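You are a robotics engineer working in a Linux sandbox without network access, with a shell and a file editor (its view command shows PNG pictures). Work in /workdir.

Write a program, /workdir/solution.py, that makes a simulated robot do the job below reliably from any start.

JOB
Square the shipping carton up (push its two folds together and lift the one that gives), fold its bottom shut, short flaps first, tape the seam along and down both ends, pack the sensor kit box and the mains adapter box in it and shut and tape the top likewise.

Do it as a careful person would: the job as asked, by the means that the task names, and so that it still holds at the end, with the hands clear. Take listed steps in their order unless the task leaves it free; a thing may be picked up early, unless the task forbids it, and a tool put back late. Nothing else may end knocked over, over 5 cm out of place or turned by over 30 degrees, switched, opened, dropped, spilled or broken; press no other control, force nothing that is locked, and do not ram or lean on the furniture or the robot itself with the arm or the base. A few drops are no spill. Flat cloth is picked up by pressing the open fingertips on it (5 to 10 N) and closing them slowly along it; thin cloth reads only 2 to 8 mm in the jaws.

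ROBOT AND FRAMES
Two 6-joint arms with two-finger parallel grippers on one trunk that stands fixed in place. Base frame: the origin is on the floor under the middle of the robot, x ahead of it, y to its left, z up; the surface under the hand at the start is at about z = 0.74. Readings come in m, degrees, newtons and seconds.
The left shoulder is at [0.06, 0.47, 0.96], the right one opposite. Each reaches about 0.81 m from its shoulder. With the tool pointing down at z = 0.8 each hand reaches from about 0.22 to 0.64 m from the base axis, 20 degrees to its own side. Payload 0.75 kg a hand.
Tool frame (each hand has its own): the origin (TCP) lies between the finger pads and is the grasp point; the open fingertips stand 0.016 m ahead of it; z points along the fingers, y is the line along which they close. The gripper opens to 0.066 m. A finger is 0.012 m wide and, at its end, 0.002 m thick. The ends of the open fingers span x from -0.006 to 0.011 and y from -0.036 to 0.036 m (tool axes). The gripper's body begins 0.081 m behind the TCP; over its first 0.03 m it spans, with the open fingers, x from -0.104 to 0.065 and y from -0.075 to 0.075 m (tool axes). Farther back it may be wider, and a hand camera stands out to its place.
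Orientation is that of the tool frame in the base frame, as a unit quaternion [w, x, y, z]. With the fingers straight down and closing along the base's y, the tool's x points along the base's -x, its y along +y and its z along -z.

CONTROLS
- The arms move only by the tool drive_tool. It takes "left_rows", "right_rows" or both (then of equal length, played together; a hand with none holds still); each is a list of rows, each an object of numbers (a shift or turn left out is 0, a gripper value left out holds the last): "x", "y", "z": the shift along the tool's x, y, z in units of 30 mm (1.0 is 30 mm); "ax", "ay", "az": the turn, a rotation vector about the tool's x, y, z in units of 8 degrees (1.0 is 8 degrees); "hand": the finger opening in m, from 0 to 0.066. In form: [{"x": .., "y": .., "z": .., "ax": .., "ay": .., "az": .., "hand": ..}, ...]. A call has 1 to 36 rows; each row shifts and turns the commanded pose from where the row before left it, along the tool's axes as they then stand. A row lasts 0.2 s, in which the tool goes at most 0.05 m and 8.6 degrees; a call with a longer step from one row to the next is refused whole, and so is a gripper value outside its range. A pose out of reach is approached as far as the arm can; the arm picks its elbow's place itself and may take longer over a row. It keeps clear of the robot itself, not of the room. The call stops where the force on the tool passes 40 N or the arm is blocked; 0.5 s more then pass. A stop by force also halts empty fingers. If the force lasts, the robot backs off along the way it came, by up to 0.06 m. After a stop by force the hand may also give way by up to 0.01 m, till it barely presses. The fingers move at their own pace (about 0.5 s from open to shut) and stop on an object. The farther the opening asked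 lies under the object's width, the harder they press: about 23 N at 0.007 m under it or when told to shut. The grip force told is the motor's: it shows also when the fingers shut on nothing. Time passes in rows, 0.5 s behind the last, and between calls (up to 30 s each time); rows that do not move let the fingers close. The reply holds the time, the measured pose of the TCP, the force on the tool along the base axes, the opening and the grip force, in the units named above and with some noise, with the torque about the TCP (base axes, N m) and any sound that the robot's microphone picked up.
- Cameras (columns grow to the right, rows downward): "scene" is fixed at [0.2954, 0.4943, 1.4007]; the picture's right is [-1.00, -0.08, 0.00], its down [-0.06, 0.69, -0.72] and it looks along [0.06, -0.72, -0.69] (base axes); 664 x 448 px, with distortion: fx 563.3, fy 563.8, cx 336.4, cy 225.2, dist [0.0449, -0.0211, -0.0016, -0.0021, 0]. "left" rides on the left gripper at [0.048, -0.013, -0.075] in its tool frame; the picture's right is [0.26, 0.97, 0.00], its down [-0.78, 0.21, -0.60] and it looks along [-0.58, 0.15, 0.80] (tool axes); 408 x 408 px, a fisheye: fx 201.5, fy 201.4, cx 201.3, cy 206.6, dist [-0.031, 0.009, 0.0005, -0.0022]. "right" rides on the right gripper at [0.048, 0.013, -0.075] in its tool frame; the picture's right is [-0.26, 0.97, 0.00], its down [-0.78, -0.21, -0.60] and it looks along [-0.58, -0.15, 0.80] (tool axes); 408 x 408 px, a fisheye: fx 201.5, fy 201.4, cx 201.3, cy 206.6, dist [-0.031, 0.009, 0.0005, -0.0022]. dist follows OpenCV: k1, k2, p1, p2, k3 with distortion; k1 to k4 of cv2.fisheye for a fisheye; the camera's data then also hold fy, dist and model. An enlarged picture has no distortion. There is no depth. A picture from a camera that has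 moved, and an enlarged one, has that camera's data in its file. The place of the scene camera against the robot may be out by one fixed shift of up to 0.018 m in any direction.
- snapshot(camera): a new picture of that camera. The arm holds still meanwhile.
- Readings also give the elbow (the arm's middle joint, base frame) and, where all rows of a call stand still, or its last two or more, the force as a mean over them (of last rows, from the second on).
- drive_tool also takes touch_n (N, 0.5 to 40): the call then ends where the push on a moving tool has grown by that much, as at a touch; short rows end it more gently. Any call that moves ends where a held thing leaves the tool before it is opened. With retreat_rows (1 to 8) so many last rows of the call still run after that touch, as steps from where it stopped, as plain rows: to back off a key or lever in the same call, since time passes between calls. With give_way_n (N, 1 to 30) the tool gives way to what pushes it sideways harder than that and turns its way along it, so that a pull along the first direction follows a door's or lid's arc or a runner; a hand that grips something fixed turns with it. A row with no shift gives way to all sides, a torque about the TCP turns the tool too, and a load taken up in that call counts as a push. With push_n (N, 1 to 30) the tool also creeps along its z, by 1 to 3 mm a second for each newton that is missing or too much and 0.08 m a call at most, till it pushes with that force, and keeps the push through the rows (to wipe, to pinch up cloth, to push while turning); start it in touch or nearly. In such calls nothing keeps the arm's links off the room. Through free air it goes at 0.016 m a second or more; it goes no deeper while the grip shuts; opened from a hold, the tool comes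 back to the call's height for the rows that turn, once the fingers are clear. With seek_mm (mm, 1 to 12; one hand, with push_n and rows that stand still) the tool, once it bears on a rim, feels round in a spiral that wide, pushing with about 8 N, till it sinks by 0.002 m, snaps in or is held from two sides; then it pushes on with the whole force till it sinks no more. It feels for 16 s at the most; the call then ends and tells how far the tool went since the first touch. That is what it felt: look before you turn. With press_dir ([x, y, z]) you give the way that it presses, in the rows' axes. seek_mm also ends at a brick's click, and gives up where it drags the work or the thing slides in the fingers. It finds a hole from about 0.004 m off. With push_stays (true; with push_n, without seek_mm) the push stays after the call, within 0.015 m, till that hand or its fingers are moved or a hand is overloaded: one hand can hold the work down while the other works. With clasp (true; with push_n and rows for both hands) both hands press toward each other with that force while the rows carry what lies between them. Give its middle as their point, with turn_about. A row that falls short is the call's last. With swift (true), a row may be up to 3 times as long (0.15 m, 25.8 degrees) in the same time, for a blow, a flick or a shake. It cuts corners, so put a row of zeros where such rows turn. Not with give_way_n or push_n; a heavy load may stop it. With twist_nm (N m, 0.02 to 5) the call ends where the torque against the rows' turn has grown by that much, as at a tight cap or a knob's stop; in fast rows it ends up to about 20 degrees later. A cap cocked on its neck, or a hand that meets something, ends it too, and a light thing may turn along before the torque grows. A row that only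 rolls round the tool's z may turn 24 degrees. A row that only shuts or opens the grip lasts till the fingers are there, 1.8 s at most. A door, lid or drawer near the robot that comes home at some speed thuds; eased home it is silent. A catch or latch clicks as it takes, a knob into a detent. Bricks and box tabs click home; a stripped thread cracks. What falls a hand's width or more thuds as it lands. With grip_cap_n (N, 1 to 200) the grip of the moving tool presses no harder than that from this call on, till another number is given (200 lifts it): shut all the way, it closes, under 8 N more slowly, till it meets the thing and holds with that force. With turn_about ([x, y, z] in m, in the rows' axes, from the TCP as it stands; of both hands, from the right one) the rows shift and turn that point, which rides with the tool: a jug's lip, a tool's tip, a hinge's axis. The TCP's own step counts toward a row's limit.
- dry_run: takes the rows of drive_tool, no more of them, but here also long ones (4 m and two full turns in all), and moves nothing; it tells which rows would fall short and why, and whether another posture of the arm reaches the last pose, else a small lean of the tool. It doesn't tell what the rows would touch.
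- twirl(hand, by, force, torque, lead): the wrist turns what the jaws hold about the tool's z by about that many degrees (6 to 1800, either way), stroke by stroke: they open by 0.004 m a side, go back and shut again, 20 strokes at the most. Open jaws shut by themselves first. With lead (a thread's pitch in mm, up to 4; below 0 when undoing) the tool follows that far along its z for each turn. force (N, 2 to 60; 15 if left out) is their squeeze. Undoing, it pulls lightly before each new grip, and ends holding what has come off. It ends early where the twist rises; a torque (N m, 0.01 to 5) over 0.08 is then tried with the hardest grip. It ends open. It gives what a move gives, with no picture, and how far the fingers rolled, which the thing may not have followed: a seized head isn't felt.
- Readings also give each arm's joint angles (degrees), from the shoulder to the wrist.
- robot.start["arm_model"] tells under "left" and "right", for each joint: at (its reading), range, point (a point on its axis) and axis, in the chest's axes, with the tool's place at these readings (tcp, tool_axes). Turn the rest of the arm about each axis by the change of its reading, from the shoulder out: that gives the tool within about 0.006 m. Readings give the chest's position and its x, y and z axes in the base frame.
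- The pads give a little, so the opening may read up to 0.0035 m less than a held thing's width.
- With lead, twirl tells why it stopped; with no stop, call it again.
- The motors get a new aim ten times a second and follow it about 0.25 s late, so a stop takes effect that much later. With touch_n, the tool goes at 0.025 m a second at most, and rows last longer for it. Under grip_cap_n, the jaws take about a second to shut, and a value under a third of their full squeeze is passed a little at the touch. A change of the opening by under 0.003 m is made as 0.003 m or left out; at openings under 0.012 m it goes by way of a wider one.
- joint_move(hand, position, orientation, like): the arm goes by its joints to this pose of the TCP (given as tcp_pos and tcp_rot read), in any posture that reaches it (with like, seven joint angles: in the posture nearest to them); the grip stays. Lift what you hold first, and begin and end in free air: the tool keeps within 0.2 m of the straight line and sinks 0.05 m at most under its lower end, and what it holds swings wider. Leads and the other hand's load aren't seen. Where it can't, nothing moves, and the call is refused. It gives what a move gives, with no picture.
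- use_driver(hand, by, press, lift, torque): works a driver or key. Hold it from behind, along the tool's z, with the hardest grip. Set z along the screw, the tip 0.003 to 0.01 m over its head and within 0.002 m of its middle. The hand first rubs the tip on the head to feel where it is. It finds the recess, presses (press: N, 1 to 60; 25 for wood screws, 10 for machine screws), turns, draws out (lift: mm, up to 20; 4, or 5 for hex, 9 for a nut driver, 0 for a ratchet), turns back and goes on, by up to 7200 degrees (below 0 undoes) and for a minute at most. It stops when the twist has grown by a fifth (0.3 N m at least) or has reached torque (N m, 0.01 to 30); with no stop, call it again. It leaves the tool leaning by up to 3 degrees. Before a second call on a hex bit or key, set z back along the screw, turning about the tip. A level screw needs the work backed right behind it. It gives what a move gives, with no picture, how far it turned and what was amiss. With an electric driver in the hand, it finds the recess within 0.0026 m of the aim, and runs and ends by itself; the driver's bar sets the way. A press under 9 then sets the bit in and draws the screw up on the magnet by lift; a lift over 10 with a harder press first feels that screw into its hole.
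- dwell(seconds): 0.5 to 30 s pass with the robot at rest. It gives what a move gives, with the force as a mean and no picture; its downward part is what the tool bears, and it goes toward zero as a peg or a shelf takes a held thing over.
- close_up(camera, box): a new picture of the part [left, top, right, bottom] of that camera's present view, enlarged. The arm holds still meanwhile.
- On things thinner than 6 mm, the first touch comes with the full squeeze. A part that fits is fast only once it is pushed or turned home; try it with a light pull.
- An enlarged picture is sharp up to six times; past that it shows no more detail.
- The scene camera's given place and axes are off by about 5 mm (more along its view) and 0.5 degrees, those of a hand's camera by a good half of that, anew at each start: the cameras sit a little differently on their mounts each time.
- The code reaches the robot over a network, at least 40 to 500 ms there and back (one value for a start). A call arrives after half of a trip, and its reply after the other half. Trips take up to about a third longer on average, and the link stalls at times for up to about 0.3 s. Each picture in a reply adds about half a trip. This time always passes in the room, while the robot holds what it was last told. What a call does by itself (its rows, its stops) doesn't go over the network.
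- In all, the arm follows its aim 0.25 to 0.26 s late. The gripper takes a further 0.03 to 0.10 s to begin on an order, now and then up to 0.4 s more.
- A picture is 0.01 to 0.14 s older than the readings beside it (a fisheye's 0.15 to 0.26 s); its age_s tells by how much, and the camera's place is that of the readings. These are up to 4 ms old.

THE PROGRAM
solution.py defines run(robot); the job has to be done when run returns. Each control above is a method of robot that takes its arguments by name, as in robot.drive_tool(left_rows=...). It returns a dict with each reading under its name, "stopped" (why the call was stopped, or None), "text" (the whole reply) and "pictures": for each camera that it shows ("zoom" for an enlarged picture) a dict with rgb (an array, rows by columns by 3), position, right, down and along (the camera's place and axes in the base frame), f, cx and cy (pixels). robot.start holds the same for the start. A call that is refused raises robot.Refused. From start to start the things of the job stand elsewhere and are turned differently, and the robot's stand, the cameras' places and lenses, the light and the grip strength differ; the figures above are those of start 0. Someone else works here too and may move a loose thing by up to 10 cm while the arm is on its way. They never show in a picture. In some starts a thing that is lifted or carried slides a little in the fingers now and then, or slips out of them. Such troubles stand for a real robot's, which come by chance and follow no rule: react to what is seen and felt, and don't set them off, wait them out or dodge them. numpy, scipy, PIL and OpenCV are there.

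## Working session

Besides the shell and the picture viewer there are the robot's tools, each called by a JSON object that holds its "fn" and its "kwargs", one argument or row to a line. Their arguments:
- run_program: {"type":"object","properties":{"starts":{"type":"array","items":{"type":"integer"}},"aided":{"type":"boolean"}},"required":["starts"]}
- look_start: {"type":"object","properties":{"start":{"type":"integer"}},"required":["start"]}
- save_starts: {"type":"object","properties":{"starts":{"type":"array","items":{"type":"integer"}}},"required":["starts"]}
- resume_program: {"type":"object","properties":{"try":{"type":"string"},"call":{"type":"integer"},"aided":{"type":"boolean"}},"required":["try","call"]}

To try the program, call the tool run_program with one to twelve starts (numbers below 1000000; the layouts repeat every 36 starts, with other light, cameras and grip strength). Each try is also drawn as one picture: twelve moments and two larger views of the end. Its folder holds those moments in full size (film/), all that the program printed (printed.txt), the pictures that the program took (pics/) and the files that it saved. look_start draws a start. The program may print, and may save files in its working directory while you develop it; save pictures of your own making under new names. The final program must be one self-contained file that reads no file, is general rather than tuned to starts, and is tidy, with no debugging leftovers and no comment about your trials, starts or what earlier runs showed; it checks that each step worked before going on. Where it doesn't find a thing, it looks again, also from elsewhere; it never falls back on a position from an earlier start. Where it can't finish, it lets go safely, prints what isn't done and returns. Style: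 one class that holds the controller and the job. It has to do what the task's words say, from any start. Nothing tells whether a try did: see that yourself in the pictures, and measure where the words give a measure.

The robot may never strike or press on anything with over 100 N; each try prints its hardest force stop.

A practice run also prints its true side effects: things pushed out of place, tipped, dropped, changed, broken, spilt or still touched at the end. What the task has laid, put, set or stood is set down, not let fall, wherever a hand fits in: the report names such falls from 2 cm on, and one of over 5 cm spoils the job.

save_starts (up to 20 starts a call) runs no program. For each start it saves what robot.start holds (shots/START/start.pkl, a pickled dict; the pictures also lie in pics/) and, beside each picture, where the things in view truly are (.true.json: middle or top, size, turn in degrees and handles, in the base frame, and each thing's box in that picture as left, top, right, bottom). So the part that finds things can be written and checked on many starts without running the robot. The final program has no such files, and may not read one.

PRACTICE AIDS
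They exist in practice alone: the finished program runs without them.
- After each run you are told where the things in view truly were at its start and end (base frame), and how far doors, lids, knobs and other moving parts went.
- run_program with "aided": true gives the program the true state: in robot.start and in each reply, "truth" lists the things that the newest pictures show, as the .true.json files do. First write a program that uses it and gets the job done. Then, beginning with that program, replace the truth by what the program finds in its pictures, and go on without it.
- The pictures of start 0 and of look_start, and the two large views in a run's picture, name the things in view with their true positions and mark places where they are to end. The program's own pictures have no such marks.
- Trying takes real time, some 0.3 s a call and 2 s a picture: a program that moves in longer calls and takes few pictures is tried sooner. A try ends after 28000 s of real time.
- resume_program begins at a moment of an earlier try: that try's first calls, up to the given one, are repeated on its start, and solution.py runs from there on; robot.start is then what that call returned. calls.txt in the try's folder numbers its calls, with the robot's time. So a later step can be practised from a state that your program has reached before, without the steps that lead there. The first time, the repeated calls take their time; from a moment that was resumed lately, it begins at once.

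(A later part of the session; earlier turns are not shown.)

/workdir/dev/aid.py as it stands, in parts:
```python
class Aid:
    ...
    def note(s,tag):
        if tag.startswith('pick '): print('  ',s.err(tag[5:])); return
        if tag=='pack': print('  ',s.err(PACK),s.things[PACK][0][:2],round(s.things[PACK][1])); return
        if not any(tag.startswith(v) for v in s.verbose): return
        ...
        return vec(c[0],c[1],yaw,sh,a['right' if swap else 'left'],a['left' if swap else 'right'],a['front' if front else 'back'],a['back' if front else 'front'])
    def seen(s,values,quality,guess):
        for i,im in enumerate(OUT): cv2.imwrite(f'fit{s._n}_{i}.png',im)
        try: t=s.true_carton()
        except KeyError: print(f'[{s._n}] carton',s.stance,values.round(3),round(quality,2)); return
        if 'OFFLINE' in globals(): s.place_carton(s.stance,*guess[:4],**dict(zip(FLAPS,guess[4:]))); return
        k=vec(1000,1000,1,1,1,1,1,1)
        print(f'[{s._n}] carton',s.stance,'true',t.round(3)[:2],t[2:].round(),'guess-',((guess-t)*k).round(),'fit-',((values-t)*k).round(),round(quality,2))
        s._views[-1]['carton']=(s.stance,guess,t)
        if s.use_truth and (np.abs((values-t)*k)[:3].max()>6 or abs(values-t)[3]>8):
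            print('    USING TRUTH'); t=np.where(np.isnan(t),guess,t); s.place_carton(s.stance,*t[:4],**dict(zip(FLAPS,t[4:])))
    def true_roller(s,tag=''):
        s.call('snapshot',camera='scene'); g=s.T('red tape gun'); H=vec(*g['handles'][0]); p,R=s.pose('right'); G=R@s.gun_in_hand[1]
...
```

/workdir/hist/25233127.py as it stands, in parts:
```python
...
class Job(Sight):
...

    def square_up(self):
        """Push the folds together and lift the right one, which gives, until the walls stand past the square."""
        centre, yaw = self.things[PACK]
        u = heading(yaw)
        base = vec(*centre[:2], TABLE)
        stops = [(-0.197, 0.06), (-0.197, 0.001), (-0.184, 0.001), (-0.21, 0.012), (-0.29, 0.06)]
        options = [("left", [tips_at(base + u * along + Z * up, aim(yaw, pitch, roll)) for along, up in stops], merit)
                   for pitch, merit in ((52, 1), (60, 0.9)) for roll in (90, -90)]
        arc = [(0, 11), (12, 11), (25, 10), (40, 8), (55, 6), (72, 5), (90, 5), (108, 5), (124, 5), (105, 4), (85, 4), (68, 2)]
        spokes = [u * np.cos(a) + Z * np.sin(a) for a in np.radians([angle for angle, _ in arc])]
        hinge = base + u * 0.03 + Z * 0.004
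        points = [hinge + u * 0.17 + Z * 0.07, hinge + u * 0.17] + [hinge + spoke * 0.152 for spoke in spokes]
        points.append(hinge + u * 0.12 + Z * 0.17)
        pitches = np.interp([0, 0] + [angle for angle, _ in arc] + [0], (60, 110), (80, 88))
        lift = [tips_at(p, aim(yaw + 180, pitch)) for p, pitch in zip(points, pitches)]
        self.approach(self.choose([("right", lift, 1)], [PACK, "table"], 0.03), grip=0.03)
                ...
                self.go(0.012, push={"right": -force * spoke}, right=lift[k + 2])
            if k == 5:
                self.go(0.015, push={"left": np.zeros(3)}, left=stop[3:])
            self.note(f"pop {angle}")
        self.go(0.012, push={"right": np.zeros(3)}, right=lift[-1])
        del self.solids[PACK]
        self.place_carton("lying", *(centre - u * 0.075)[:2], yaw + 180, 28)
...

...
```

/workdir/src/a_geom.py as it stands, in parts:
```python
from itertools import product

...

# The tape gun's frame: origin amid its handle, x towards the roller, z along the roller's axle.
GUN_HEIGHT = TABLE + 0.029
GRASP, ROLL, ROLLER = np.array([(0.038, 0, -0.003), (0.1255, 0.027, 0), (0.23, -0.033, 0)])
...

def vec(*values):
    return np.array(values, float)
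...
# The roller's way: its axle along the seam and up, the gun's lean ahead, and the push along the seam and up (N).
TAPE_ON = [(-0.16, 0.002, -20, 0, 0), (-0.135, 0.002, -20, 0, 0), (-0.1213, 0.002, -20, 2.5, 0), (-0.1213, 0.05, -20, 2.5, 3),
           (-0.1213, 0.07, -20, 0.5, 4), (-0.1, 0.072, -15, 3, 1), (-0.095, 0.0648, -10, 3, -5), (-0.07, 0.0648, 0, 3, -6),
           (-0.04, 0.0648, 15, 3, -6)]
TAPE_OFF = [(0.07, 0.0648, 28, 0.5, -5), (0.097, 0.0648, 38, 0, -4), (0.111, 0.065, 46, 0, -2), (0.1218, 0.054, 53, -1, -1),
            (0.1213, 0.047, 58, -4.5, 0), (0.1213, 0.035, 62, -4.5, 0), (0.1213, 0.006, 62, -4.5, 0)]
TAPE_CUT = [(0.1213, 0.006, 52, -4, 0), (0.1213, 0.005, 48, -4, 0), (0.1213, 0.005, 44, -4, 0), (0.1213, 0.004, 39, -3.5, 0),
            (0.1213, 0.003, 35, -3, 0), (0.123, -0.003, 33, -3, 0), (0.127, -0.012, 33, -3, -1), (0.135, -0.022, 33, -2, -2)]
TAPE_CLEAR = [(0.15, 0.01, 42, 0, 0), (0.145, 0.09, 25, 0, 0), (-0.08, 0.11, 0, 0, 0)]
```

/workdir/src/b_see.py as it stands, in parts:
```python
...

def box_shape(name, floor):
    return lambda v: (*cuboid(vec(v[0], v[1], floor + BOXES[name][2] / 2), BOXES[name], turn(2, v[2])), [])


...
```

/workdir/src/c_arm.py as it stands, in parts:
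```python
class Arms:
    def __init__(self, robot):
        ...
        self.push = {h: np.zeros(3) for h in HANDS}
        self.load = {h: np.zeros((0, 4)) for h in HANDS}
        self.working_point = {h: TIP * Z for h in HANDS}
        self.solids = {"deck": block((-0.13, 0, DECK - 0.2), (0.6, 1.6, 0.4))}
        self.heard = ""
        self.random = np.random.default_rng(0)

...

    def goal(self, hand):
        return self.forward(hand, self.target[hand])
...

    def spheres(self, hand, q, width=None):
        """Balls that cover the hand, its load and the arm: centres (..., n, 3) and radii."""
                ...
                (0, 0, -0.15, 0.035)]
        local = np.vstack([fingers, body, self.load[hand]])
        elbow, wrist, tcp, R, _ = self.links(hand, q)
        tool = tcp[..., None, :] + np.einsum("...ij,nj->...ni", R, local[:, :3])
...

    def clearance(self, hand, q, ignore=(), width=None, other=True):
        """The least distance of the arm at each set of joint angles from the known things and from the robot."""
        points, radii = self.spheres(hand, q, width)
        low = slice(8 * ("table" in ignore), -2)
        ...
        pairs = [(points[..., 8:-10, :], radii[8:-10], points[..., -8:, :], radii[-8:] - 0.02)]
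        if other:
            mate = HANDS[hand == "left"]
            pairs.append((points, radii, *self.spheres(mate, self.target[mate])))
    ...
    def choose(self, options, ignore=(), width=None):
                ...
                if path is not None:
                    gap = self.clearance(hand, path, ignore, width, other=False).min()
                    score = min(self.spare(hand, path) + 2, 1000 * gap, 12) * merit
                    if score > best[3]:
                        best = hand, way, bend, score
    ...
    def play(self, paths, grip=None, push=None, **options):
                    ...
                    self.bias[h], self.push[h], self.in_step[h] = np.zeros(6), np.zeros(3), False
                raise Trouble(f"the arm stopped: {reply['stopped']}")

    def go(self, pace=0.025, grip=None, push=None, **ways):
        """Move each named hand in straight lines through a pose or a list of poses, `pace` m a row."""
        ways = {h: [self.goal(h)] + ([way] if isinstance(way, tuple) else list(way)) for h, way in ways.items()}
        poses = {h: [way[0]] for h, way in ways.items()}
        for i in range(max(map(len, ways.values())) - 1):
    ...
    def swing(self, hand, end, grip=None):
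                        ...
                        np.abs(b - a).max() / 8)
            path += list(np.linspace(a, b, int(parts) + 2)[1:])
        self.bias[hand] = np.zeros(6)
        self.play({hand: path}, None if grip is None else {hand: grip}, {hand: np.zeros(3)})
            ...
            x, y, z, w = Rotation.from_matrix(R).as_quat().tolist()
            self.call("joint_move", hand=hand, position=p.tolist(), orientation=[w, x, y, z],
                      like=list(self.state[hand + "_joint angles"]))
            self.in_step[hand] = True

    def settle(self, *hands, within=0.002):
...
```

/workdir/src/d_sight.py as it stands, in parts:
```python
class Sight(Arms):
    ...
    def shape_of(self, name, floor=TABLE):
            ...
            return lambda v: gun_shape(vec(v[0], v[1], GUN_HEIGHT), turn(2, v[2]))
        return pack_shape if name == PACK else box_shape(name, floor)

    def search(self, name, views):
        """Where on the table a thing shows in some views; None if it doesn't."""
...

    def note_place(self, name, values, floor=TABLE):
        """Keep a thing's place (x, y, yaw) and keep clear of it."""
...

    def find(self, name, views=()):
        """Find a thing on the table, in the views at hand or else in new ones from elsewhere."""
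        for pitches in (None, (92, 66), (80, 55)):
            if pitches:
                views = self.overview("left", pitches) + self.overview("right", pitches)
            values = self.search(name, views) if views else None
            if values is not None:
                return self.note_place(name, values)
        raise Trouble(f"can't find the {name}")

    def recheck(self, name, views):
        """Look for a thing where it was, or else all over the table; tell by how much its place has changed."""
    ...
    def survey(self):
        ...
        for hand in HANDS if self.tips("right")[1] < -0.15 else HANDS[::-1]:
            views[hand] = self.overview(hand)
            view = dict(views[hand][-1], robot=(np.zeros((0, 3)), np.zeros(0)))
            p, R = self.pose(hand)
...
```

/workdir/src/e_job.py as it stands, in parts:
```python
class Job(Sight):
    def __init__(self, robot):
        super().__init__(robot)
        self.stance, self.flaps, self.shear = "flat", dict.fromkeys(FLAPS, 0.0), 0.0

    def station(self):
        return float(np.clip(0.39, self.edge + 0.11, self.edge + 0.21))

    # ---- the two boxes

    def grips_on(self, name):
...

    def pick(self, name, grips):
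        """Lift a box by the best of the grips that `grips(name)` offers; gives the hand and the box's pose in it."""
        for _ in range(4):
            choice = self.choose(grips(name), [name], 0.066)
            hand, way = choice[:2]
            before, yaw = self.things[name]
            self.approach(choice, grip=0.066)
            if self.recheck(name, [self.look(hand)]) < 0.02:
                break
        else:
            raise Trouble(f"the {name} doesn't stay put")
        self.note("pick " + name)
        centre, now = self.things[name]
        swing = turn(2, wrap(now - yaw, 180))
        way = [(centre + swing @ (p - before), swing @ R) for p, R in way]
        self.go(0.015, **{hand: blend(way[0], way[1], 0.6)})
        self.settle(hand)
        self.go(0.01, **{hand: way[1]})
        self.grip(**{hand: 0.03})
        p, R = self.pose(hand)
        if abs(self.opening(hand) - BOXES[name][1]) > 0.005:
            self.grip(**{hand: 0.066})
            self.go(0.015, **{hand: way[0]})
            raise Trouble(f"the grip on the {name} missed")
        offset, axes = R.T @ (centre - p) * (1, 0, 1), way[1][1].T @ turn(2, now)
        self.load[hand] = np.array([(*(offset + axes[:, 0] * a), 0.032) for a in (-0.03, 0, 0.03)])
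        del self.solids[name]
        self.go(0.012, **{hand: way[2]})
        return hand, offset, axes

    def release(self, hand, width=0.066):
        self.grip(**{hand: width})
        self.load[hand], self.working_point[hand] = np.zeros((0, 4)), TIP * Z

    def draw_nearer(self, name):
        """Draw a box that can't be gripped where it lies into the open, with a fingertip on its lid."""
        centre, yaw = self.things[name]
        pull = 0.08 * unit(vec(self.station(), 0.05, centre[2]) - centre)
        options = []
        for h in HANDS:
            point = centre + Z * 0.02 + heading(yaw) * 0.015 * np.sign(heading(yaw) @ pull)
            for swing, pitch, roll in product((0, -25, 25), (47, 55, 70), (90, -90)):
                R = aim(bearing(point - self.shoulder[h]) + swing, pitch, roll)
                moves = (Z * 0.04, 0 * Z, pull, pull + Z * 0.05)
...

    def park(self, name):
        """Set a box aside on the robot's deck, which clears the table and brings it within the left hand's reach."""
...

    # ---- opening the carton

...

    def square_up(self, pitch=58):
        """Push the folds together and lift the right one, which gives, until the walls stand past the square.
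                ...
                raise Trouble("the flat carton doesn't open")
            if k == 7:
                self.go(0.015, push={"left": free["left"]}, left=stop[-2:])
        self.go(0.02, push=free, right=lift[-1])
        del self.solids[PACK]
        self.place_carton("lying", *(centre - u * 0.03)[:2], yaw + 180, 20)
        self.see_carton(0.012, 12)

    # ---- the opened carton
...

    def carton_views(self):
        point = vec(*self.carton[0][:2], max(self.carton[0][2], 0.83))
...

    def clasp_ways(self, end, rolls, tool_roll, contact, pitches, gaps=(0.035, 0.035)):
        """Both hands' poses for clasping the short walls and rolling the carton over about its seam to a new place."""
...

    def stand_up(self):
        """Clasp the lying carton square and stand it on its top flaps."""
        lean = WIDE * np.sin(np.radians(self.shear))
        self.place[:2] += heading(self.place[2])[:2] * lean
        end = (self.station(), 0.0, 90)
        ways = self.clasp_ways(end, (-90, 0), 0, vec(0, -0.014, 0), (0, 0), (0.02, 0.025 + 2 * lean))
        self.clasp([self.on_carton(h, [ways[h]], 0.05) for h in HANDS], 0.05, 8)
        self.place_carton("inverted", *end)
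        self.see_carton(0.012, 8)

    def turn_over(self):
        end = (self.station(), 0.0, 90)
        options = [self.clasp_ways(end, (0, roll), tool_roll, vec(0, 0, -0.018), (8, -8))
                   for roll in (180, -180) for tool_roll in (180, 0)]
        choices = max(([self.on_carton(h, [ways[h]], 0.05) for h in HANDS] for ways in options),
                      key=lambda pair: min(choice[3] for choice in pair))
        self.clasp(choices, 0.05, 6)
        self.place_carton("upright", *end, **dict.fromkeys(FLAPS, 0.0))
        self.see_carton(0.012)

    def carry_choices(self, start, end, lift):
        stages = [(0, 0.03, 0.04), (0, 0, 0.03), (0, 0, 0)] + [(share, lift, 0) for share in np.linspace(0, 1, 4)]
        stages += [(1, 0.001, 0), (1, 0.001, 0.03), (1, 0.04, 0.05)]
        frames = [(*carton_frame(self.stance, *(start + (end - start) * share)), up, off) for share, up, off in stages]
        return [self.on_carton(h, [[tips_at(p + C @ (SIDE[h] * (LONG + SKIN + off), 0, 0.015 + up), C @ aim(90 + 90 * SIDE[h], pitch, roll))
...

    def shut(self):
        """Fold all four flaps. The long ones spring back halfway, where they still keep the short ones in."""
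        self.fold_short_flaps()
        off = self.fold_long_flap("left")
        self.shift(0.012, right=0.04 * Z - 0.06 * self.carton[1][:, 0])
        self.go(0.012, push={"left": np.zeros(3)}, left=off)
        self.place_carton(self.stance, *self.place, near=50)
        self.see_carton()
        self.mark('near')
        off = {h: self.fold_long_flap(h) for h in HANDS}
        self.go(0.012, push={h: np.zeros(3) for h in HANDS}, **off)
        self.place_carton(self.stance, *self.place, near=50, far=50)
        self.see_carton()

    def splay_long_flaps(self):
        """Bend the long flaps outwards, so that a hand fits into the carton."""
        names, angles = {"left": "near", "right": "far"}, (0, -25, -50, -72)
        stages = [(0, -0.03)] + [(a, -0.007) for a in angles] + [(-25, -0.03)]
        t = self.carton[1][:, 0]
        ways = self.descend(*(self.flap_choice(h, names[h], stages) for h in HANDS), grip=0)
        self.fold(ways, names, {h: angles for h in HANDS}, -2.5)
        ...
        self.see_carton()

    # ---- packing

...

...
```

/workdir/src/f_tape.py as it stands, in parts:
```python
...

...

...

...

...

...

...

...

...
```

View /workdir/tmp/m.png

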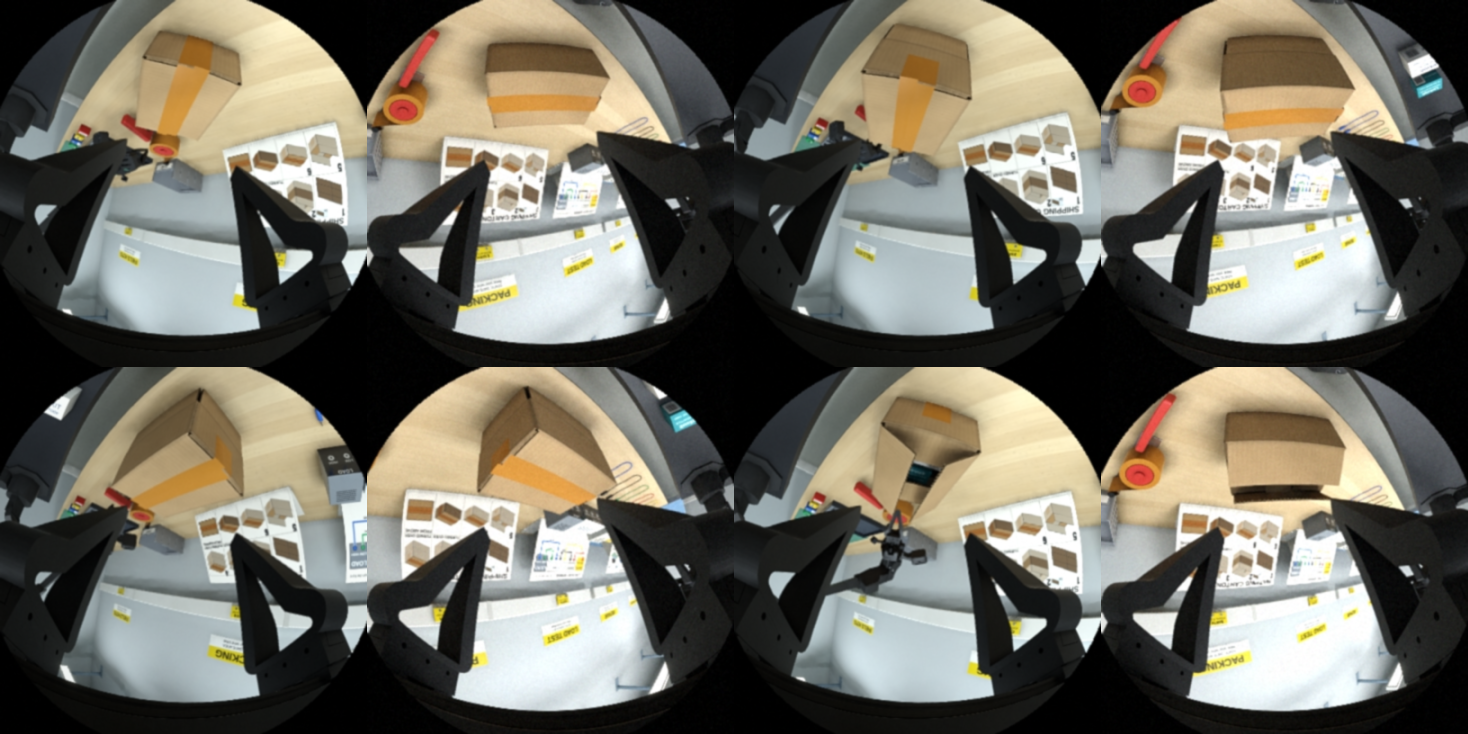

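```bash
cd /workdir && python3 - <<'E'
def sub(path, pairs):
    s=open(path).read()
    for a,b in pairs:
        assert s.count(a)==1,(path,a,s.count(a))
        s=s.replace(a,b)
    open(path,'w').write(s)
def swap(path,start,end,new):
    s=open(path).read(); a=s.index(start); b=s.index(end,a) if end else len(s)
    open(path,'w').write(s[:a]+new+s[b:])

swap('src/a_geom.py',"TAPE_ON =","TAPE_OFF =",'''TAPE_ON = [(-0.16, -0.012, -20, 0, 0), (-0.135, -0.012, -20, 0, 0), (-0.1213, -0.012, -20, 2.5, 0), (-0.1213, 0.05, -20, 2.5, 1.5),
           (-0.1213, 0.069, -20, 0.5, 1.5), (-0.105, 0.07, -15, 1, 0), (-0.095, 0.0648, -10, 1, -5), (-0.06, 0.0648, 0, 1, -6),
           (-0.02, 0.0648, 15, 1, -6)]
''')

sub('src/c_arm.py',[
("""        self.heard = ""
""","""        self.held = {}
        self.heard = ""
"""),
("""                    score = min(self.spare(hand, path) + 2, 1000 * gap, 12) * merit
""","""                    detour = np.abs(path[0] - self.target[hand]).max() / 4000
                    score = min(self.spare(hand, path) + 2, 1000 * gap, 12) * merit * (1 - detour)
"""),
("""                raise Trouble(f"the arm stopped: {reply['stopped']}")
""","""                raise Trouble(f"the arm stopped: {reply['stopped']}")
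            for h in paths:
                self.in_step[h] &= "out of reach" not in reply["text"]
                if self.has_lost(h):
                    raise Trouble(f"the {self.held[h]['name']} has slipped out")
"""),
("""    def goal(self, hand):""","""    def has_lost(self, hand):
        return hand in self.held and self.opening(hand) < self.held[hand]["width"] - 0.006

    def goal(self, hand):"""),
("""            path += list(np.linspace(a, b, int(parts) + 2)[1:])
""","""            path += list(np.linspace(a, b, int(parts * (1.5 if hand in self.held else 1)) + 2)[1:])
"""),
("""            self.call("joint_move", hand=hand, position=p.tolist(), orientation=[w, x, y, z],
                      like=list(self.state[hand + "_joint angles"]))
            self.in_step[hand] = True
""","""            with suppress(self.robot.Refused):
                self.call("joint_move", hand=hand, position=p.tolist(), orientation=[w, x, y, z],
                          like=list(self.state[hand + "_joint angles"]))
                self.in_step[hand] = True
"""),
("""        local = np.vstack([fingers, body, self.load[hand]])
""","""        local = np.vstack([fingers, body, *([self.held[hand]["balls"]] if loaded and hand in self.held else [])])
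"""),
("def spheres(self, hand, q, width=None):","def spheres(self, hand, q, width=None, loaded=True):"),
("""    def clearance(self, hand, q, ignore=(), width=None, other=True):""","""    def clearance(self, hand, q, ignore=(), width=None):"""),
("points, radii = self.spheres(hand, q, width)","points, radii = self.spheres(hand, q, width, \"load\" not in ignore)"),
("        if other:\n","        if \"mate\" not in ignore:\n"),
("self.clearance(hand, path, ignore, width, other=False)","self.clearance(hand, path, [\"mate\", *ignore], width)"),
("        self.load = {h: np.zeros((0, 4)) for h in HANDS}\n",""),
])
open('src/c_arm.py','a').write('''
    def release(self, hand, width=0.066):
        self.grip(**{hand: width})
        self.held.pop(hand, None)
        self.working_point[hand] = TIP * Z

    def back_off(self):
        """Draw both hands back and up from whatever they touch, as far as they can go."""
        for h in HANDS:
            for move in (-0.03 * self.goal(h)[1][:, 2], 0.03 * Z, 0.03 * Z):
                with suppress(Trouble):
                    self.shift(0.012, **{h: move})
''')
sub('src/a_geom.py',[("from itertools import product","from contextlib import suppress\nfrom itertools import product")])

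swap('src/d_sight.py',"    def search(self","    def note_place(",'''    def search(self, name, views, floor=TABLE):
        """Where on the table or the deck a thing shows in some views; None if it doesn't."""
        best, merit = None, 0
        for guess, score in candidates(views, name, floor + {PACK: 0.01, GUN: 0.05}.get(name, 0.035)):
            for end in (0, 180) if name == PACK else (0,):
                values, quality = self.locate(views, self.shape_of(name, floor), guess + (0, 0, end), (0.012, 0.012, 5))
                if 'LOUD' in globals(): print('   search', name, values, round(score, 2), round(quality, 2))
                on_deck = gap_to(self.solids["deck"], vec(*values[:2], DECK - 0.01)) < 0
                if on_deck == (floor == DECK) and score > 0.12 and quality > 0.3 and score * quality ** 2 > merit:
                    best, merit = values, score * quality ** 2
        return best

''')
swap('src/d_sight.py',"    def find(self","    def recheck(",'''    def find(self, name, views=()):
        """Find a thing in the views at hand, or else in new ones from elsewhere."""
        for pitches in (None, (92, 66), (80, 55)):
            if pitches:
                views = self.overview("left", pitches) + self.overview("right", pitches)
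            for floor in (TABLE, DECK) if name in BOXES else (TABLE,):
                if views and (values := self.search(name, views, floor)) is not None:
                    return self.note_place(name, values, floor)
        raise Trouble(f"can't find the {name}")

''')

J='src/e_job.py'
swap(J,"    def pick(self","    def draw_nearer(",'''    def pick(self, name, grips):
        """Lift a box by the best of the grips that `grips(name)` offers; gives the hand."""
        for _ in range(4):
            choice = self.choose(grips(name), [name], 0.066)
            hand, way = choice[:2]
            before, yaw = self.things[name]
            self.approach(choice, grip=0.066)
            if self.recheck(name, [self.look(hand)]) < 0.02:
                break
        else:
            raise Trouble(f"the {name} doesn't stay put")
        self.note("pick " + name)
        centre, now = self.things[name]
        swing = turn(2, wrap(now - yaw, 180))
        way = [(centre + swing @ (p - before), swing @ R) for p, R in way]
        self.go(0.015, **{hand: blend(way[0], way[1], 0.6)})
        self.settle(hand)
        self.go(0.01, **{hand: way[1]})
        self.grip(**{hand: 0.03})
        if not 0.037 < self.opening(hand) < 0.059:
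            self.release(hand)
            raise Trouble(f"the grip on the {name} missed")
        p, R = self.pose(hand)
        self.hold(hand, name, R.T @ (centre - p) * (1, 0, 1), way[1][1].T @ turn(2, now), BOX_BALLS)
        del self.solids[name]
        self.go(0.012, **{hand: way[2]})
        return hand

    def hold(self, hand, name, offset, axes, balls):
        """Note what a hand holds, and where its middle and its axes lie in the tool's frame."""
        self.held[hand] = dict(name=name, offset=offset, axes=axes, width=self.opening(hand),
                               balls=np.c_[offset + balls[:, :3] @ axes.T, balls[:, 3]])

''')
swap(J,"    def park(self","    # ---- opening the carton",'''    def put_on_deck(self, hand):
        name, offset, axes = (self.held[hand][key] for key in ("name", "offset", "axes"))
        spot = vec(0.10, 0.08, DECK + 0.02) if name == ADAPTER else vec(0.09, -0.02, DECK + 0.02)
        options = [(hand, [(spot + Z * up - R @ offset, R) for up in (0.06, 0.003, 0.07)], 1)
                   for yaw in range(0, 360, 30) for R in [turn(2, yaw) @ axes.T]]
        way = self.approach(self.choose(options, ["load"]))[hand]
        self.go(0.008, **{hand: way[1]})
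        self.release(hand)
        self.note_place(name, (*spot[:2], bearing(way[0][1] @ axes[:, 0])), DECK)
        self.go(0.015, **{hand: way[2]})
        self.stand_by(hand)

    def park(self, name):
        """Set a box aside on the robot's deck, which clears the table and brings it within the left hand's reach."""
        if self.things[name][0][2] > DECK and self.choose(self.deck_grips(name), [name], 0.066)[0]:
            return
        for _ in range(3):
            if self.choose(self.grips_on(name), [name], 0.066)[3] > 3:
                break
            self.draw_nearer(name)
        self.put_on_deck(self.pick(name, self.grips_on))

''')
sub('src/a_geom.py',[("\n# The tape gun's frame","BOX_BALLS = np.array([(along, 0, 0, 0.032) for along in (-0.03, 0, 0.03)])\n\n# The tape gun's frame")])
E
grep -n "load\b\|load\[" src/*.py dev/*.py | grep -v pickle
```

```text
src/c_arm.py:123:        """Balls that cover the hand, its load and the arm: centres (..., n, 3) and radii."""
src/c_arm.py:140:        points, radii = self.spheres(hand, q, width, "load" not in ignore)
src/e_job.py:75:        way = self.approach(self.choose(options, ["load"]))[hand]
src/e_job.py:400:        load, self.load["left"] = self.load["left"], np.zeros((0, 4))
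src/e_job.py:402:        self.load["left"] = load
src/f_tape.py:13:        self.load["right"] = np.c_[offset + GUN_BALLS[:, :3] @ axes.T, GUN_BALLS[:, 3]]
src/f_tape.py:54:        load, self.load["right"] = self.load["right"], np.zeros((0, 4))
src/f_tape.py:56:        self.load["right"] = load
dev/layouts.py:6:        d=json.load(open(f)); d=d if isinstance(d,list) else d.get('things',d)
dev/lib.py:87:    c=json.load(open(path[:-4]+'.json')); c['rgb']=cv2.imread(path)[:,:,::-1].copy(); return c
dev/vis.py:6:    p=s['pic']; a=Arms.__new__(Arms); a.shoulder={h:vec(0.06,0.47*SIDE[h],0.96) for h in HANDS}; a.load={h:np.zeros((0,4)) for h in HANDS}
```

```bash
cd /workdir && cat > tmp/ed.py <<'E'
def sub(path, pairs):
    s=open(path).read()
    for a,b in pairs:
        assert s.count(a)==1,(path,a,s.count(a))
        s=s.replace(a,b)
    open(path,'w').write(s)
def swap(path,start,end,new):
    s=open(path).read(); a=s.index(start); b=s.index(end,a) if end else len(s)
    open(path,'w').write(s[:a]+new+s[b:])
A,B,C,S,J,T=['src/'+n+'.py' for n in ('a_geom','b_see','c_arm','d_sight','e_job','f_tape')]
E
python3 - <<'E'
exec(open('tmp/ed.py').read())
swap(A,"TAPE_OFF =",None,'''TAPE_OFF = [(0.07, 0.0648, 28, 0.5, -5), (0.097, 0.0648, 38, 0, -4), (0.111, 0.065, 46, 0, -2), (0.1218, 0.054, 53, -1, -1),
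            (0.1213, 0.047, 58, -4.5, 0), (0.1213, 0.035, 62, -4.5, 0), (0.1213, 0.016, 62, -4.5, 0)]
TAPE_CUT = [(0.1213, 0.007, 62, -4.5, 0), (0.1213, 0.008, 52, -4, 0), (0.1213, 0.009, 44, -4, 0), (0.1213, 0.009, 37, -3, 0)]
TAPE_CLEAR = [(0.155, 0.014, 38, 0, 0), (0.15, 0.09, 25, 0, 0), (-0.08, 0.11, 0, 0, 0)]
# Where else to look for the carton: changes of its x, y and yaw, the least first.
NEARBY = sorted(product((0, 0.045, -0.045, 0.09, -0.09), (0, 0.045, -0.045, 0.09, -0.09), (0, 22, -22)),
                key=lambda move: np.hypot(*move[:2]) + 0.002 * abs(move[2]))
''')
sub(A,[('''def vec(*values):''','''def require(condition, trouble):
    if not condition:
        raise Trouble(trouble)


def vec(*values):''')])
sub(C,[("""        for h in HANDS:
            for move in (-0.03 * self.goal(h)[1][:, 2], 0.03 * Z, 0.03 * Z):
                with suppress(Trouble):
                    self.shift(0.012, **{h: move})
""","""        for h in HANDS:
            if self.tips(h)[2] < TABLE + 0.22:
                for move in (-0.03 * self.goal(h)[1][:, 2], 0.03 * Z, 0.03 * Z):
                    with suppress(Trouble):
                        self.shift(0.012, **{h: move})
""")])
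sub(S,[("""            views[hand] = self.overview(hand)
""","""            self.mount[hand] = np.zeros(3)
            views[hand] = self.overview(hand)
"""),
("""        return pack_shape if name == PACK else box_shape(name, floor)
""","""        if name == PACK:
            return pack_shape
        return box_shape(name, floor, carton_shape(self.stance)(self.carton_state()[1])[0] if self.stance == "upright" else ())
""")])
sub(B,[("""def box_shape(name, floor):
    return lambda v: (*cuboid(vec(v[0], v[1], floor + BOXES[name][2] / 2), BOXES[name], turn(2, v[2])), [])
""","""def box_shape(name, floor, screens):
    def shape(v):
        faces, edges = cuboid(vec(v[0], v[1], floor + BOXES[name][2] / 2), BOXES[name], turn(2, v[2]))
        return [*faces, *screens], edges, []
    return shape
""")])
sub(J,[("""        self.stance, self.flaps, self.shear = "flat", dict.fromkeys(FLAPS, 0.0), 0.0
""","""        self.stance, self.flaps, self.shear = "flat", dict.fromkeys(FLAPS, 0.0), 0.0
        self.last_seen = []
        self.pitches = cycle((58, 54, 61))
        self.gun_home = None
"""),
("""    # ---- the two boxes
""","""    def middle(self):
        return vec(self.station(), 0, 90)

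    # ---- the two boxes
"""),
("def square_up(self, pitch=58):","def lift_fold(self, pitch):"),
("""            if k == 7:
""","""            if k == 5:
                del self.solids[PACK]
                self.place_carton("lying", *(centre - u * 0.03)[:2], yaw + 180, 20)
            if k == 7:
"""),
("""        del self.solids[PACK]
        self.place_carton("lying", *(centre - u * 0.03)[:2], yaw + 180, 20)
        self.see_carton(0.012, 12)
""","""
    def square_up(self):
        if self.stance == "flat":
            self.line_up_pack()
            self.mark('lined')
            self.lift_fold(next(self.pitches))
        try:
            self.see_carton(spread=0.012, shear=12)
            require(self.shear < 50, "the carton has fallen flat again")
        except Trouble:
            self.stance, self.last_seen = "flat", []
            del self.solids["carton"]
            self.find(PACK)
            raise
""")])
sub(A,[("from itertools import product","from itertools import cycle, product")])
swap(J,"    def carton_views(self):","    def clasp_ways(",'''    def carton_state(self, **flaps):
        return self.stance, np.r_[self.place, self.shear, list({**self.flaps, **flaps}.values())]

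    def carton_views(self):
        point, turned = vec(*self.carton[0][:2], max(self.carton[0][2], 0.83)), wrap(self.place[2] - 90)
        return [self.watch(h, point, [(share * turned - SIDE[h] * yaw, pitch) for pitch in (50, 60, 42) for yaw in (55, 40, 70)], 0.27)
                for h, share in zip(HANDS, (0.5, 1))]

    def see_carton(self, *others, spread=0.008, shear=3):
        """Fit the carton to new views and give these. It is as it should now be, as last seen, or in another given state."""
        states = [self.carton_state(), *self.last_seen, *others]
        for elsewhere in (False, True):
            views = self.overview("left", (75,)) + self.overview("right", (75,)) if elsewhere else self.carton_views()
            fits = []
            for move in NEARBY:
                wide = 0.018 if any(move) else spread
                for stance, guess in states:
                    values, quality = self.locate(views, carton_shape(stance), guess + np.r_[move, np.zeros(5)],
                                                  np.r_[wide, wide, 400 * wide, shear, [8] * 4])
                    fits.append((quality, stance, values))
                quality, stance, values = max(fits, key=lambda fit: fit[0])
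                if quality > 0.53:
                    break
            if quality > 0.42:
                self.place_carton(stance, *values[:4], **dict(zip(FLAPS, values[4:])))
                self.last_seen = [self.carton_state()]
                self.seen(values, [fit[0] for fit in fits], states[0][1])
                return views
        raise Trouble("can't find the carton")

''')
swap(J,"    def stand_up(self):","    def carry_choices(",'''    def stand_up(self):
        """Clasp the lying carton square and stand it on its top flaps."""
        if self.stance == "lying":
            lean = WIDE * np.sin(np.radians(self.shear))
            self.place[:2] += heading(self.place[2])[:2] * lean
            ways = self.clasp_ways(self.middle(), (-90, 0), 0, vec(0, -0.014, 0), (0, 0), (0.02, 0.025 + 2 * lean))
            self.clasp([self.on_carton(h, [ways[h]], 0.05) for h in HANDS], 0.05, 8)
            self.place_carton("inverted", *self.middle())
            self.see_carton(spread=0.012, shear=8)
        require(self.stance == "inverted", "the carton doesn't stand")

    def turn_over(self):
        if self.stance == "inverted":
            self.carry(self.middle())
            options = [self.clasp_ways(self.middle(), (0, roll), tool_roll, vec(0, 0, -0.018), (8, -8))
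                       for roll in (180, -180) for tool_roll in (180, 0)]
            choices = max(([self.on_carton(h, [ways[h]], 0.05) for h in HANDS] for ways in options),
                          key=lambda pair: min(choice[3] for choice in pair))
            self.clasp(choices, 0.05, 6)
            self.place_carton("upright", *self.middle(), **dict.fromkeys(FLAPS, 0.0))
            self.see_carton(spread=0.012)
        require(self.stance == "upright", "the carton is still upside down")

''')
swap(J,"    def shut(self):","    def splay_long_flaps(",'''    def shut(self):
        """Fold all four flaps. The long ones spring back halfway, where they still keep the short ones in."""
        if self.flaps["near"] < 28:
            self.carry(self.middle(), 0.025)
            jammed = self.carton_state(left=95, right=55, near=0)
            self.fold_short_flaps()
            off = self.fold_long_flap("left")
            self.shift(0.012, right=0.04 * Z - 0.06 * self.carton[1][:, 0])
            self.go(0.012, push={"left": np.zeros(3)}, left=off)
            self.place_carton(self.stance, *self.place, near=50)
            self.see_carton(jammed)
            self.mark('near')
        require(self.flaps["near"] > 28, "the near flap doesn't stay in")
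        require(min(self.flaps[h] for h in HANDS) > 68, "a short flap stands out")
        if self.flaps["far"] < 28:
            self.carry(self.middle(), 0.05)
            off = {h: self.fold_long_flap(h) for h in HANDS}
            self.go(0.012, push={h: np.zeros(3) for h in HANDS}, **off)
            self.place_carton(self.stance, *self.place, near=50, far=50)
            self.see_carton()
        require(self.flaps["far"] > 28, "the far flap doesn't stay in")

''')
swap(J,"        self.place_carton(self.stance, *self.place, near=-26, far=-26)","    # ---- packing",'''        self.place_carton(self.stance, *self.place, near=-32, far=-32)
        self.see_carton()

''')
swap(J,"    def pack(self, name):",None,'''    def is_packed(self, name):
        centre, C = self.carton
        return np.all(abs((self.things[name][0] - centre) @ C)[:2] < (LONG, WIDE))

    def pack(self, name):
        """Take a box from the deck and set it down in the carton, across the seam."""
        if not self.is_packed(name):
            self.park(name)
            self.carry(self.middle(), 0.025)
            if max(self.flaps["near"], self.flaps["far"]) > -18:
                self.splay_long_flaps()
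            require(max(self.flaps["near"], self.flaps["far"]) < -18, "the long flaps don't stay open")
            self.pick(name, self.deck_grips)
            w, way = self.carton[1][:, 1], []
            for along, height, lean in SET_DOWN[name]:
                R = rotation(w * np.radians(lean)) @ aim(bearing(-w), 83)
                way.append((vec(*self.spot(along)[:2], TABLE + height) - R @ self.held["left"]["offset"], R))
            self.approach(self.choose([("left", way, 1)], ["load", "carton", *FLAPS], 0.066))
            for pose in way[1:]:
                self.go(0.008, left=pose)
                self.note("lower " + name)
                require(self.pose("left")[0][2] - pose[0][2] < 0.014, f"the {name} doesn't go down into the carton")
            self.release("left")
            self.note_place(name, (*self.spot(along)[:2], bearing(w)))
            self.go(0.01, left=way[-2::-1])
            self.recheck(name, [self.look("left")])
            self.see_carton()
            require(self.is_packed(name), f"the {name} isn't in the carton")
        del self.solids[name]
''')
swap(T,"    def gun_choice(self):","    def see_gun_in_hand(",'''    def gun_choice(self, centre, yaw):
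        G = turn(2, yaw)
        options = [("right", [(centre + G @ GRASP + Z * up, turn(2, skew) @ G @ GUN_TOOL) for up in (0.07, 0, 0.1)],
                    0.9 ** abs(skew)) for skew in (0, 3, -3, 6, -6, 9, -9)]
        return self.choose(options, [GUN, "handle", "table", "load"], 0.06)

    def hold_gun(self, offset, axes):
        self.gun_in_hand = offset, axes
        self.hold("right", GUN, offset, axes, GUN_BALLS)
        self.working_point["right"] = offset + axes @ ROLLER

''')
swap(T,"    def take_gun(self):","    def roller_at(",'''    def take_gun(self):
        for _ in range(4):
            self.approach(self.gun_choice(*self.things[GUN]), grip=0.06)
            if self.recheck(GUN, [self.look("right")]) < 0.02:
                break
        self.note("pick " + GUN)
        hand, way = self.gun_choice(*self.things[GUN])[:2]
        require(hand, "the tape gun lies out of reach")
        self.go(0.015, right=blend(way[0], way[1], 0.6))
        self.settle("right")
        self.go(0.01, right=way[1])
        self.settle("right")
        self.grip(right=0)
        if abs(self.opening("right") - 0.0215) > 0.004:
            self.release("right", 0.06)
            raise Trouble("the grip on the tape gun missed")
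        self.hold_gun(-GUN_TOOL.T @ GRASP, GUN_TOOL.T)
        self.gun_home = self.gun_home or self.things[GUN]
        del self.solids[GUN], self.solids["handle"]
        self.go(0.015, right=way[2])

    def return_gun(self):
        """Lay the gun back. Its head droops in the fingers, and is turned level again as it meets the table."""
        centre, yaw = self.gun_home
        hand, way, bend, score = self.gun_choice(centre, yaw)
        self.approach((hand, way and way[::-1], bend, score))
        self.note("gun over")
        self.go(0.008, right=way[1], push={"right": -2 * Z})
        self.release("right", 0.06)
        self.note_place(GUN, (*centre[:2], yaw))
        self.gun_home = None
        self.go(0.015, right=way[0], push={"right": np.zeros(3)})

''')
sub(T,[("product((125, 118, 132), (-0.15, -0.12, -0.18, -0.09), self.station() + vec(0, 0.025, -0.025))","product((127, 122, 132), (-0.155, -0.135, -0.175), self.station() + vec(0, 0.025, -0.025))"),
("(0.004, 0.001, 0.003, 1.5, 4, 1.5)","(0.006, 0.001, 0.004, 1.5, 6, 1.5)")])
swap(T,"    def roll(self, stages):",None,'''    def roll(self, stages):
        """Take the roller through its stages. While the tape hangs on the carton, only a lost gun ends this."""
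        t, bend = self.carton[1][:, 0], np.sign(self.target["right"][4])
        for along, up, lean, ahead, upward in stages:
            for change in (0, -2, 2, -4, 4, -7, 7):
                try:
                    self.go(0.006, right=self.roller_at(along, up, lean + change), push={"right": ahead * t + upward * Z})
                    break
                except Trouble:
                    require(not self.has_lost("right"), "the tape gun has slipped out")
                    if self.inverse("right", self.roller_at(along, up, lean + change), bend) is not None:
                        break
            self.note(f"roll {along} {up} {lean} {change}")

    def lay_strip(self):
        """Lay one strip up the right end, along the seam and down the left end; tells whether it is in one piece."""
        self.approach(self.taping_choice(), exactly=False)
        hold = self.approach(self.holding_choice(), grip=0.06)["left"]
        self.go(0.01, left=hold[1])
        self.go(0.008, left=hold[2], push={"left": -10 * Z})
        self.place_carton(self.stance, *self.place, near=90, far=90)
        self.note("held")
        self.see_gun_in_hand()
        self.roll(TAPE_ON[:1])
        self.settle("right")
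        self.roll(TAPE_ON[1:4])
        self.heard = ""
        self.roll(TAPE_ON[4:])
        self.go(0.015, left=hold[3], push={"left": np.zeros(3)})
        self.go(0.015, {"left": 0}, left=hold[4:6])
        self.go(0.008, left=hold[6], push={"left": -11 * Z})
        self.roll(TAPE_OFF)
        self.mark('laid')
        return "snap" not in self.heard

    def cut(self):
        """Lean the gun back onto its blade and draw it away; the roll is heard if the tape still hangs on."""
        for more in (0, 3, 6):
            self.roll([(along, up, lean - more, *push) for along, up, lean, *push in TAPE_CUT])
            self.heard = ""
            self.roll(TAPE_CLEAR[:1])
            if "rip" not in self.heard.rpartition("snap")[2]:
                break
        self.roll(TAPE_CLEAR[1:])
        self.shift(0.015, left=Z * 0.05)

    def shows_tape(self, views):
        """Whether the tape's colour lies on both long flaps all along the seam, and down both ends."""
        seam = [(along, HIGH_HINGE + SKIN, across) for along in np.linspace(-0.09, 0.09, 5) for across in (-0.008, 0.008)]
        ends = [(side * (LONG + SKIN), up, 0) for side in (-1, 1) for up in (0.035, 0.02)]
        points = np.array([[self.spot(along, across, up) for across in (on, -0.05, 0.05)] for along, up, on in seam + ends])
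        amber = [tints(view, points)[..., 2] @ (1, -0.5, -0.5) * in_sight(view, points[:, 0]) for view in views]
        if 'DRAW' in globals(): print('   tape', np.max(amber, 0).round(2))
        return np.max(amber, 0).min() > 0.12

    def tape(self):
        self.carry(self.taping_place())
        self.mark('carried')
        self.take_gun()
        whole = self.lay_strip()
        self.cut()
        self.return_gun()
        views = self.see_carton()
        require(whole, "the tape was cut short")
        require(min(self.flaps["near"], self.flaps["far"]) > 68 and self.shows_tape(views), "the tape doesn't lie right")
        self.place_carton(self.stance, *self.place, near=90, far=90)

    # ---- the job

    def recover(self):
        """After a mishap, get both hands free and empty, and see how things stand."""
        lost = {h: thing["name"] for h, thing in self.held.items() if self.has_lost(h)}
        for hand in lost:
            self.release(hand)
        self.back_off()
        for hand, thing in list(self.held.items()):
            if thing["name"] == GUN:
                self.return_gun()
            else:
                self.put_on_deck(hand)
        for name in lost.values():
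            self.find(name)
        if self.stance in ("inverted", "upright"):
            self.see_carton()

    def succeeds(self, what, step):
        for attempt in range(5):
            try:
                if attempt:
                    self.recover()
                step()
                return True
            except Trouble as trouble:
                print(f"Could not {what}: {trouble}.")
                self.note("trouble")
        with suppress(Trouble):
            self.recover()
        return False

    def steps(self):
        return [("look over the table", self.survey),
                (f"set the {ADAPTER} aside", partial(self.park, ADAPTER)),
                (f"set the {KIT} aside", partial(self.park, KIT)),
                ("square the carton up", self.square_up),
                ("stand it on its top", self.stand_up),
                ("fold its bottom shut", self.shut),
                ("tape its bottom", self.tape),
                ("turn it over", self.turn_over),
                (f"pack the {ADAPTER}", partial(self.pack, ADAPTER)),
                (f"pack the {KIT}", partial(self.pack, KIT)),
                ("fold its top shut", self.shut),
                ("tape its top", self.tape)]

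    def work(self):
        steps = self.steps()
        while steps and self.succeeds(*steps[0]):
            self.mark(steps[0][0])
            del steps[0]
        for hand in HANDS:
            with suppress(Trouble):
                self.stand_by(hand)
        print("Not done: " + "; ".join(what for what, _ in steps) + "." if steps else "The carton is packed and taped.")
''')
sub(A,[("from itertools import cycle","from functools import partial\nfrom itertools import cycle")])
E
cat > dev/all.py <<'E'
for f in ('src/a_geom','src/b_see','src/c_arm','src/d_sight','src/e_job','src/f_tape','dev/harness','dev/aid'): exec(compile(open(f'/workdir/{f}.py').read(),f'/workdir/{f}.py','exec'))
import traceback
NAMES='survey parkA parkK popped stood shut1 taped1 flipped A K shut2 taped2'.split()
class D(Aid,DevMixin,Tape):
    def do(d,first=None,upto=None):
        "first = first step to run"
        S=list(zip(NAMES,d.steps()))
        try:
            for n,(what,f) in S[NAMES.index(first) if first else 0:NAMES.index(upto)+1 if upto else None]:
                if not d.succeeds(what,f): print('GAVE UP',n); break
                d.mark(n)
            else:
                if not upto: d.stand_by(*HANDS); print('ALL DONE')
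        except Exception: print(''.join(traceback.format_exc().splitlines(True)[-9:]))
        d.save()
E
python3 - <<'E'
exec(open('tmp/ed.py').read())
swap('dev/aid.py',"    def seen(s,","    def true_roller(",'''    def seen(s,values,quality,guess):
        q=np.round(quality if len(quality)<4 else [len(quality),max(quality)],2)
        try: t=s.true_carton()
        except KeyError: print(f'[{s._n}] {s.stance[:3]}',values.round(3)[:2],values[2:].round().astype(int),q); return
        k=vec(1000,1000,1,1,1,1,1,1); I=lambda v:' '.join(f'{x:.0f}' for x in v)
        print(f'[{s._n}] {s.stance[:3]} true {I(t*k)} | guess {I(((guess-t)*k)[:3])} | fit {I((values-t)*k)}',q)
        s._views[-1]['carton']=(s.stance,guess,t)
''')
sub('dev/aid.py',[("        if tag=='pack':","        if tag=='trouble': print('   at call',s._n,s.state['time_s'],[l.split(', in ')[1].split()[0] for l in traceback.format_exc().split('\\n') if ', in ' in l][1:]); return\n        if tag=='pack':"),
("        if tag.startswith('pick '): print('  ',s.err(tag[5:])); return","        if tag.startswith('pick '): print('  ',s.err(tag[5:])); return")])
E
cat dev/offline.py; cat > go.sh <<'E'
#!/bin/bash
# go.sh SRC FIRST UPTO [verbose] [pre python] [post python]
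cat > /workdir/solution.py <<F
exec(open('/workdir/dev/all.py').read())
def run(robot):
    d=D(robot); d.dev_init(${1:+'$1'}); d.verbose=tuple('$4'.split())
    $5
    d.do('$2','$3')
    $6
F
mkdir -p /workdir/hist; cat /workdir/src/*.py > /workdir/hist/$(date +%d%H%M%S).py
E
./go.sh "" "" "" ""; cat solution.py; python3 -c "exec(open('dev/all.py').read())"
```

```text
# dry check of solution.py with a perfectly tracking stand-in: offline.py RUN MARK  |  offline.py start N
import sys,glob,pickle,os,numpy as np
from scipy.spatial.transform import Rotation
os.makedirs('/tmp/off',exist_ok=True); os.chdir('/tmp/off')
G={'__name__':'sol'}; exec(open('/workdir/solution.py').read(),G)
Arms=G.get('Arms') or G['Packer']; HANDS=G['HANDS']
S0=pickle.load(open('/workdir/shots/0/start.pkl','rb'))
class Fake:
    Refused=RuntimeError
    def __init__(s):
        s.start=S0; s.a=Arms.__new__(Arms); s.a.offset={h:np.zeros(6) for h in HANDS}; s.a.shoulder={h:np.array([0.06,0.47*G['SIDE'][h],0.96]) for h in HANDS}
        if sys.argv[1]=='start':
            sys.path.insert(0,'/workdir/dev'); import layouts
            st=pickle.load(open(f'/workdir/shots/{sys.argv[2]}/start.pkl','rb')); s.t=0; s.truth=list(layouts.things(int(sys.argv[2])).values())
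            s.q={h:np.array(st[h+'_joint angles'])[[0,1,3,4,5,6]] for h in HANDS}; s.cmd={h:s.a.forward(h,s.q[h]) for h in HANDS}; s.w={h:0.066 for h in HANDS}
        else:
            M=pickle.load(open(glob.glob(f'/workdir/runs/{sys.argv[1]}*/marks.pkl')[0],'rb')); s.t=[k for k in M if M[k]['_name']==sys.argv[2]][-1]
            d=pickle.loads(M[s.t]['d']); s.q={h:d['target'][h]-d['offset'][h] for h in HANDS}; s.cmd=dict(d['command']); s.truth=list(d['_truth'].values()); s.w=d.get('_w',{h:0.0 for h in HANDS})
        s.start=s.reply()
    def reply(s):
        r={'time_s':s.t,'stopped':None,'text':'','truth':s.truth,'pictures':{**S0['pictures'],'zoom':S0['pictures']['scene']}}
        for h in HANDS:
            p,R=s.cmd[h]; x,y,z,w=Rotation.from_matrix(R).as_quat()
            r.update({h+'_tcp_pos':list(p),h+'_tcp_rot':[w,x,y,z],h+'_force':[0,0,0],h+'_wrist_torque':[0,0,0],h+'_grip_width':s.w[h],h+'_gripper_force':0,h+'_joint angles':list(np.insert(s.q[h],2,0))})
        return r
    def drive_tool(s,**k):
        for h in HANDS:
            for row in k.get(h+'_rows',[]):
                p,R=s.cmd[h]; g=lambda *n:np.array([row.get(i,0) for i in n])
                assert np.linalg.norm(g('x','y','z'))*0.03<=0.05 and np.linalg.norm(g('ax','ay','az'))*8<=8.6
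                s.cmd[h]=p+R@g('x','y','z')*0.03,R@Rotation.from_rotvec(np.radians(g('ax','ay','az')*8)).as_matrix(); s.w[h]=row.get('hand',s.w[h])
                o=[q for b in(1,-1) if (q:=s.a.inverse(h,s.cmd[h],b)) is not None]
                if o: s.q[h]=min(o,key=lambda q:np.abs(q-s.q[h]).sum())
        s.t+=0.5+0.2*max(len(k.get(h+'_rows',[])) for h in HANDS); return s.reply()
    def __getattr__(s,n): return lambda **k:s.reply()
G['OFFLINE']=True
if 'D' in G and len(sys.argv)>3:
    D=G['D']; F=Fake(); d=D(F); d.dev_init(sys.argv[1])
    d.recheck=lambda n,v:0; d.find=lambda n,v=():None; d.see_gun_in_hand=lambda:None; d.locate=lambda v,s,g,sp:(np.array(g,float),1); d.mark=lambda n:print('mark',n,round(F.t))
    d.look=lambda h:None; d.seen=lambda *a:None; d.note=lambda t:None; d.save=lambda:None
    def grip(**k):
        for h,w in k.items():
            near=min((n for n in d.things if n!=G['PACK']),key=lambda n:np.linalg.norm(d.things[n][0]-d.tips(h)))
            F.w[h]=w if w>0.04 else 0.0215 if near==G['GUN'] else G['BOXES'][near][1]
        d.state=F.reply()
    d.grip=grip; d.do(sys.argv[2],sys.argv[3]); sys.exit()
G['run'](Fake())
exec(open('/workdir/dev/all.py').read())
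def run(robot):
    d=D(robot); d.dev_init(); d.verbose=tuple(''.split())
    
    d.do('','')
    
```

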